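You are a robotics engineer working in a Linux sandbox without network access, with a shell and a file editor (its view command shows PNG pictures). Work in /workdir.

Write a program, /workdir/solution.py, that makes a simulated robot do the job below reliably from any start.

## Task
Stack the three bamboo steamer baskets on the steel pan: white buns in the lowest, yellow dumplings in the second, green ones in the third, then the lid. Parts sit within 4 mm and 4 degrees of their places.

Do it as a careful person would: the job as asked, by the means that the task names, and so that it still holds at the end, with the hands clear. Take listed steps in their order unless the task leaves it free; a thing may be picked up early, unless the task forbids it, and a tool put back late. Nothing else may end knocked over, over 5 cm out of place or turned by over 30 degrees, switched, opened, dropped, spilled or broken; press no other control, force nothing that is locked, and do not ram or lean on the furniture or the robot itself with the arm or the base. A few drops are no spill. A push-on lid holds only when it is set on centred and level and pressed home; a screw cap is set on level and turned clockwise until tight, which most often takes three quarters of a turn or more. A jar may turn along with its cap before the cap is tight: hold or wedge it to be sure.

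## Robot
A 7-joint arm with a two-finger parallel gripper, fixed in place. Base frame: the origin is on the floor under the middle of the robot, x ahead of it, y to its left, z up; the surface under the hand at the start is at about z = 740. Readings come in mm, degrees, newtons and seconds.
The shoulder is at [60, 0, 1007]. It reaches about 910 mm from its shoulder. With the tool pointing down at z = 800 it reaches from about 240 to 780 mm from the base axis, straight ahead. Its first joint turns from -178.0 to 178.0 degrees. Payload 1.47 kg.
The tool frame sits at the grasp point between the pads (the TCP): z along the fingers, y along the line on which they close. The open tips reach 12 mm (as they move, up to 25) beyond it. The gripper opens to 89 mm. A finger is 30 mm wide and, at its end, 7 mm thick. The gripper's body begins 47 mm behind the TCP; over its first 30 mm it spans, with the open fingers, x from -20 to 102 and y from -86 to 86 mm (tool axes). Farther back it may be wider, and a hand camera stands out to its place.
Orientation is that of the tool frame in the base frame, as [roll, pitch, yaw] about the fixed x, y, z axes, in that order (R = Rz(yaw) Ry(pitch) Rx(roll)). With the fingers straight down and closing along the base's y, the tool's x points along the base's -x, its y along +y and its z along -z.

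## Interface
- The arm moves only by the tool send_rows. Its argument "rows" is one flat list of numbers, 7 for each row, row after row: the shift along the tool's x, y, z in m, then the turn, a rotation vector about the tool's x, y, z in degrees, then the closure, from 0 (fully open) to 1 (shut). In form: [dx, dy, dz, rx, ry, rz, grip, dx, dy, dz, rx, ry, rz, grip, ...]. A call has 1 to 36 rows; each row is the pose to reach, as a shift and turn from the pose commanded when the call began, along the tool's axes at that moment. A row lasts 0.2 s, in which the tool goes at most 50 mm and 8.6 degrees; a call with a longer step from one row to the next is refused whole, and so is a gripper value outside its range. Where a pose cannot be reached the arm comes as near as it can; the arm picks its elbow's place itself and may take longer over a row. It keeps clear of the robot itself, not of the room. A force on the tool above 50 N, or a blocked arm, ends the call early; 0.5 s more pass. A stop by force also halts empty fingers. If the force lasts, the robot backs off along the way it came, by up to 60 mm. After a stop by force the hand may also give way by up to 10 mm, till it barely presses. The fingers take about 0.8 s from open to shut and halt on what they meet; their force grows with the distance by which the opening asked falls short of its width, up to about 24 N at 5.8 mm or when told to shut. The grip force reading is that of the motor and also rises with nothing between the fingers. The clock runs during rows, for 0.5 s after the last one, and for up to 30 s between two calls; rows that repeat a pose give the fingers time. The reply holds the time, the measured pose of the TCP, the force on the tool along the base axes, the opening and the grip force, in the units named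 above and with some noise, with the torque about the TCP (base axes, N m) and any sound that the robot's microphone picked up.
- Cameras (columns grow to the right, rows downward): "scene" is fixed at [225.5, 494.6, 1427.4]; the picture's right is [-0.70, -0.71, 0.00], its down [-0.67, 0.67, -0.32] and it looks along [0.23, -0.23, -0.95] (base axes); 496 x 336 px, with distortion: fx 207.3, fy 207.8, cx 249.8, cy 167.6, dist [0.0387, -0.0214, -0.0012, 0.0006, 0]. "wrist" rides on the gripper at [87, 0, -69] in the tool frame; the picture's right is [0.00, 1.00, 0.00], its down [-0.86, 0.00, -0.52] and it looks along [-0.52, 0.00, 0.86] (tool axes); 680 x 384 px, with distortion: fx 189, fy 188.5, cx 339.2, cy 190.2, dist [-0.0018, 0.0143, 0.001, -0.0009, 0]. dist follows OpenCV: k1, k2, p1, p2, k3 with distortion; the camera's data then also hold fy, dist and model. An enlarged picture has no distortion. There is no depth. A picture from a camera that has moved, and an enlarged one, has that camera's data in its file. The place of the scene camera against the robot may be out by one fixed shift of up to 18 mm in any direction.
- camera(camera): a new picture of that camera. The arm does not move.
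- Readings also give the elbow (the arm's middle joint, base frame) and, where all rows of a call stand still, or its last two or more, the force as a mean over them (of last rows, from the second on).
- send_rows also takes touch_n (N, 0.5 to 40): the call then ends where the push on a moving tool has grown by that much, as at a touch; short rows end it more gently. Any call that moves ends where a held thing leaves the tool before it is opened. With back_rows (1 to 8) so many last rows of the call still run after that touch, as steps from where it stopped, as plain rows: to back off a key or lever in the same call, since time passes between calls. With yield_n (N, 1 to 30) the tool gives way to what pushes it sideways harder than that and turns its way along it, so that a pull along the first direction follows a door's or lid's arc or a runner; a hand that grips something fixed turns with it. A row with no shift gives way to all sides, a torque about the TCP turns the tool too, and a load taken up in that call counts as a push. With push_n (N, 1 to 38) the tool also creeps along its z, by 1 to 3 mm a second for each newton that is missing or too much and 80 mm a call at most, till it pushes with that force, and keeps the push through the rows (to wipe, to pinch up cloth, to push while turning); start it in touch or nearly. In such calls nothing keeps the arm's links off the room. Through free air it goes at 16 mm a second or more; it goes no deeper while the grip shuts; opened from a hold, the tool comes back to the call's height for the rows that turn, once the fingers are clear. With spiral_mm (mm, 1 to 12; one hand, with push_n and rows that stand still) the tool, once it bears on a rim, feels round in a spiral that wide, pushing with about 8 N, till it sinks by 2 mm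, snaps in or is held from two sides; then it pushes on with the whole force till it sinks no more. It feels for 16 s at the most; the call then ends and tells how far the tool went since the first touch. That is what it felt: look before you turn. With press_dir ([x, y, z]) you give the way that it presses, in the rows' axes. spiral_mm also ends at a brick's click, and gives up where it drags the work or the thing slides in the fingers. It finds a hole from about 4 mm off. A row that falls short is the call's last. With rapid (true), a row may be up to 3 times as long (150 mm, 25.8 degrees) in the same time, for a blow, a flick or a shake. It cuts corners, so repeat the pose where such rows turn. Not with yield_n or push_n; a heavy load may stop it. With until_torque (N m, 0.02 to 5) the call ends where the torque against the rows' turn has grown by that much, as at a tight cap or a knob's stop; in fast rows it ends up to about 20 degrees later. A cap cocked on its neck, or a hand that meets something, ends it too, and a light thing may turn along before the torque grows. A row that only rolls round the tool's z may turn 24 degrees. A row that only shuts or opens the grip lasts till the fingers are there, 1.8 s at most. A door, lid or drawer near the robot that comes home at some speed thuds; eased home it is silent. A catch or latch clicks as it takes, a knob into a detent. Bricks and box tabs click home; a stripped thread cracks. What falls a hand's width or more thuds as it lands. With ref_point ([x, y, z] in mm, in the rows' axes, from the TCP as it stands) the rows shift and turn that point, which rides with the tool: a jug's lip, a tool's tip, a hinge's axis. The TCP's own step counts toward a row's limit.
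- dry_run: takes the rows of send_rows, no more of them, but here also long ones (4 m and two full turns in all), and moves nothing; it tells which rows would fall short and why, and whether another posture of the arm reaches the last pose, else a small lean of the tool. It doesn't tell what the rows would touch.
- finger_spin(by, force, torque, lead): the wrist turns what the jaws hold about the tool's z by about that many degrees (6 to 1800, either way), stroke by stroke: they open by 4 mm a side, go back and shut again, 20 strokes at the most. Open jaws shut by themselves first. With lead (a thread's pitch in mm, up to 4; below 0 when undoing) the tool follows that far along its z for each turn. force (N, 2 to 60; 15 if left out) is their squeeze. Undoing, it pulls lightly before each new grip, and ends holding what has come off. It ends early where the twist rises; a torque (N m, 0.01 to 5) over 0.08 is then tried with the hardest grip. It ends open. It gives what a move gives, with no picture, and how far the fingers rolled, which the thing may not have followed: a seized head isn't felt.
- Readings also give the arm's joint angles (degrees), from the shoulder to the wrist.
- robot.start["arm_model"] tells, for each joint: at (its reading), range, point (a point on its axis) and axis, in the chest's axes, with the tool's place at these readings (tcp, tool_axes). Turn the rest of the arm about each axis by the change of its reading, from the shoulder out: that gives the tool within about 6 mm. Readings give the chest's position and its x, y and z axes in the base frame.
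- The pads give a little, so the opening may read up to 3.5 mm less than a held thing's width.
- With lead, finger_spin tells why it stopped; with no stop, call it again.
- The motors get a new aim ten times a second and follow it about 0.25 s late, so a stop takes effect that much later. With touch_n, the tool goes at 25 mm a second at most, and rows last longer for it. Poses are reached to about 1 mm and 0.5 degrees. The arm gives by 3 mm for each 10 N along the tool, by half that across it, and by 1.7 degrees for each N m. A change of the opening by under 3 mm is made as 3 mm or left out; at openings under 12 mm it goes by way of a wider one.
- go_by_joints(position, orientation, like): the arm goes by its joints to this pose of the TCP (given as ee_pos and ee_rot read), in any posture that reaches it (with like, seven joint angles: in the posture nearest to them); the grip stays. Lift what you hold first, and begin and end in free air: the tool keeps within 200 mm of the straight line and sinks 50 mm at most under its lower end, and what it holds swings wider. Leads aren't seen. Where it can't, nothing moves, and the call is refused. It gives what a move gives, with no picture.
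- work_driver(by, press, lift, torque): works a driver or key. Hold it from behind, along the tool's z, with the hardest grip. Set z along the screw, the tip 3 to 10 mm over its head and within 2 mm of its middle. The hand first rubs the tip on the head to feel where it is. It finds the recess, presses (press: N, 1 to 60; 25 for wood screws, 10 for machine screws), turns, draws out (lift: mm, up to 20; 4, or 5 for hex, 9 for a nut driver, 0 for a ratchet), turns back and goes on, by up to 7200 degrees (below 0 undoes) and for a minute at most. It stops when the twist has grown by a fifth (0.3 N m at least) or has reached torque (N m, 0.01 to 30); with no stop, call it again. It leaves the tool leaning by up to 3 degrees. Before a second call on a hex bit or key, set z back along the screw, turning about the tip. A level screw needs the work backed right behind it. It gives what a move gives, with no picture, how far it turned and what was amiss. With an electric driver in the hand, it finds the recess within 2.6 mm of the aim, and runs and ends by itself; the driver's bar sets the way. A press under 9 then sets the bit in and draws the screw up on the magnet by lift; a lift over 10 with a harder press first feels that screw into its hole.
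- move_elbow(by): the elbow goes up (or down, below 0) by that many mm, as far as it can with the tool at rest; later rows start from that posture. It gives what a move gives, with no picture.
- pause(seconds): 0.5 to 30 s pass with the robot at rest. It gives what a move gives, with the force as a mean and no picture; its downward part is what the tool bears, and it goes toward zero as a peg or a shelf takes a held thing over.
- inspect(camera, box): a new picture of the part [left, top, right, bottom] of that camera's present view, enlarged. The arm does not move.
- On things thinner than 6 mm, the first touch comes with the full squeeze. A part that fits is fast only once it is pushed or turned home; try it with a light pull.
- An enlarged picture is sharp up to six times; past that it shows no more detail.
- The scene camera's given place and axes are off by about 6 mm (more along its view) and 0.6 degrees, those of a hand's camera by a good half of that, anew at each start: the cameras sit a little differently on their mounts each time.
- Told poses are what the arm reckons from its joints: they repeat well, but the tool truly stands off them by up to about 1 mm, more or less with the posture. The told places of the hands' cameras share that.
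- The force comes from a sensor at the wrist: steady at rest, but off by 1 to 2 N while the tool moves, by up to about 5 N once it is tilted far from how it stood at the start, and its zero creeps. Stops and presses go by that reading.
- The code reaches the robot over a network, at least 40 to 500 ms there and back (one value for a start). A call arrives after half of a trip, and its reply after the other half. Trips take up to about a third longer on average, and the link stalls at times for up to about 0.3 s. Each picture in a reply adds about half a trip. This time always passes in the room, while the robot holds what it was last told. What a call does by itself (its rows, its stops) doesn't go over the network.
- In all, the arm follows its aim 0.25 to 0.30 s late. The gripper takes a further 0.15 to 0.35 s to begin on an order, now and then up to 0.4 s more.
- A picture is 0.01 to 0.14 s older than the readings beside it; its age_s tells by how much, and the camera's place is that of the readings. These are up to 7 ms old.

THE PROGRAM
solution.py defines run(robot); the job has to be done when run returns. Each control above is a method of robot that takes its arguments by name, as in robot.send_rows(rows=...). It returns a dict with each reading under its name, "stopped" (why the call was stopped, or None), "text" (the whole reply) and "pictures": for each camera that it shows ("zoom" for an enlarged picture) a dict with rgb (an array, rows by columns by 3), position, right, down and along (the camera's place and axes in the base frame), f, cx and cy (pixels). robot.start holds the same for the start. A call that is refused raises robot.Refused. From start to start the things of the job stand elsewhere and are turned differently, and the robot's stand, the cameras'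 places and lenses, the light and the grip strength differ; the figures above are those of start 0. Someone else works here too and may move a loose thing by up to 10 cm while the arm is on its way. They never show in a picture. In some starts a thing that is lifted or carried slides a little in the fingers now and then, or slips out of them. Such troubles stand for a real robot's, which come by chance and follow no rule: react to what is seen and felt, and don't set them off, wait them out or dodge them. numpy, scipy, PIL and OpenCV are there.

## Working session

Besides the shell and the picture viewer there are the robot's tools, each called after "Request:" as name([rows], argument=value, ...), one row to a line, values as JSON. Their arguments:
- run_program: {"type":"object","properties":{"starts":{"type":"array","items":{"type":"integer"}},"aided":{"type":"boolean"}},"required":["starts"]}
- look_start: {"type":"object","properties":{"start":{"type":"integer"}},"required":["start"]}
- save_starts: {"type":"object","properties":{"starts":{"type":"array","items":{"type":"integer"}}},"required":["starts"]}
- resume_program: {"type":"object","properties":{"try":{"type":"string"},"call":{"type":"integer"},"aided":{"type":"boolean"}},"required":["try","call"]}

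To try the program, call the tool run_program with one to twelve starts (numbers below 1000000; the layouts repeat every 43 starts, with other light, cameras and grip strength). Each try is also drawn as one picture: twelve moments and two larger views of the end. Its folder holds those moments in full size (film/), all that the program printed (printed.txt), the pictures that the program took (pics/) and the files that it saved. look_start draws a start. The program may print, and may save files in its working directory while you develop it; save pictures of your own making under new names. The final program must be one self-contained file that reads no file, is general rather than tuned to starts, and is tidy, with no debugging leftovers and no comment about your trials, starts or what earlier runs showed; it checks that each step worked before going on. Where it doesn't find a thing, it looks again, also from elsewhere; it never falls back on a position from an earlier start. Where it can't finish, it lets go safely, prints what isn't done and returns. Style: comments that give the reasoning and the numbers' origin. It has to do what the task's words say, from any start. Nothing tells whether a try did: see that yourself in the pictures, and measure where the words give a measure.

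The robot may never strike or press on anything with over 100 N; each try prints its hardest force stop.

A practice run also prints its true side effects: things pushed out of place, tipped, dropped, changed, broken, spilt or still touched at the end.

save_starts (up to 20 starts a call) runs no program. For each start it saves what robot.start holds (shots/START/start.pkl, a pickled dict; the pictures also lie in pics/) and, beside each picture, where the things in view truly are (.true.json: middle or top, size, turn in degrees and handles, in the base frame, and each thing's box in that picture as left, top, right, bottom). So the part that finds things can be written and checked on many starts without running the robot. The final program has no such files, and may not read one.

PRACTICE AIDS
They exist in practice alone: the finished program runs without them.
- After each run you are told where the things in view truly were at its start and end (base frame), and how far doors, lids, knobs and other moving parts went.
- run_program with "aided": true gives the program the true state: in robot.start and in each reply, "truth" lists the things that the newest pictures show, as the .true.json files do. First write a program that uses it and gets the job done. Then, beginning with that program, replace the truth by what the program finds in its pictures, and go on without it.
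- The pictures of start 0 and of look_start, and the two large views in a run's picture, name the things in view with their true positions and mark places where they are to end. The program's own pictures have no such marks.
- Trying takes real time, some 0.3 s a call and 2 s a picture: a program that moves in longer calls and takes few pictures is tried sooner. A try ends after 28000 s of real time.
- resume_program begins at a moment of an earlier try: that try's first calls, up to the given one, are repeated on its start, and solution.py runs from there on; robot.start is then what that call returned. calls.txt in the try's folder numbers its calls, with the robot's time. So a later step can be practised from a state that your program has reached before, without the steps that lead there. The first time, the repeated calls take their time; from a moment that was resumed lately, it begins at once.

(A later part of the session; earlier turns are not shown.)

View /workdir/dev/z2.png

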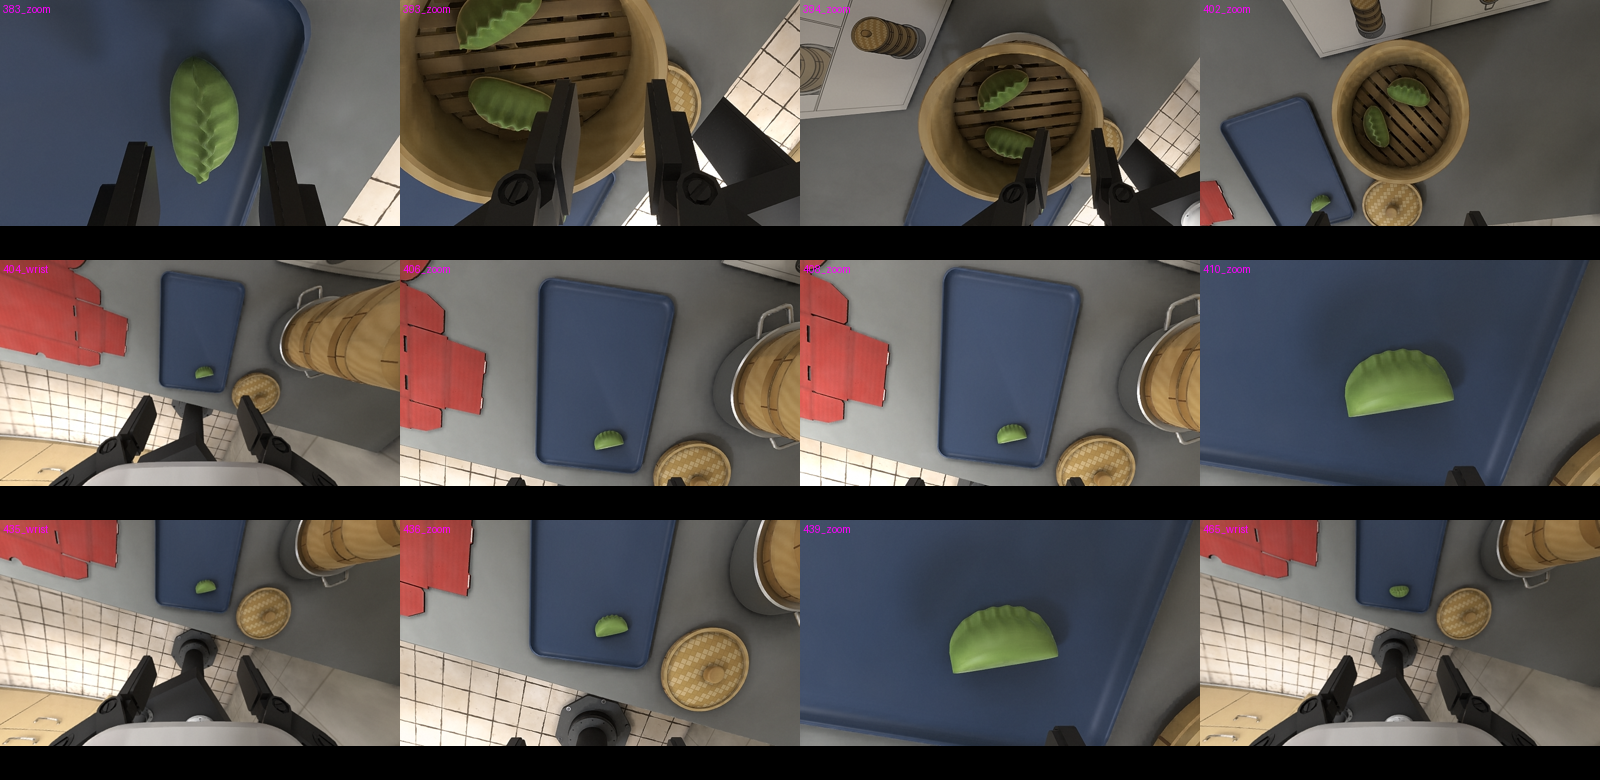

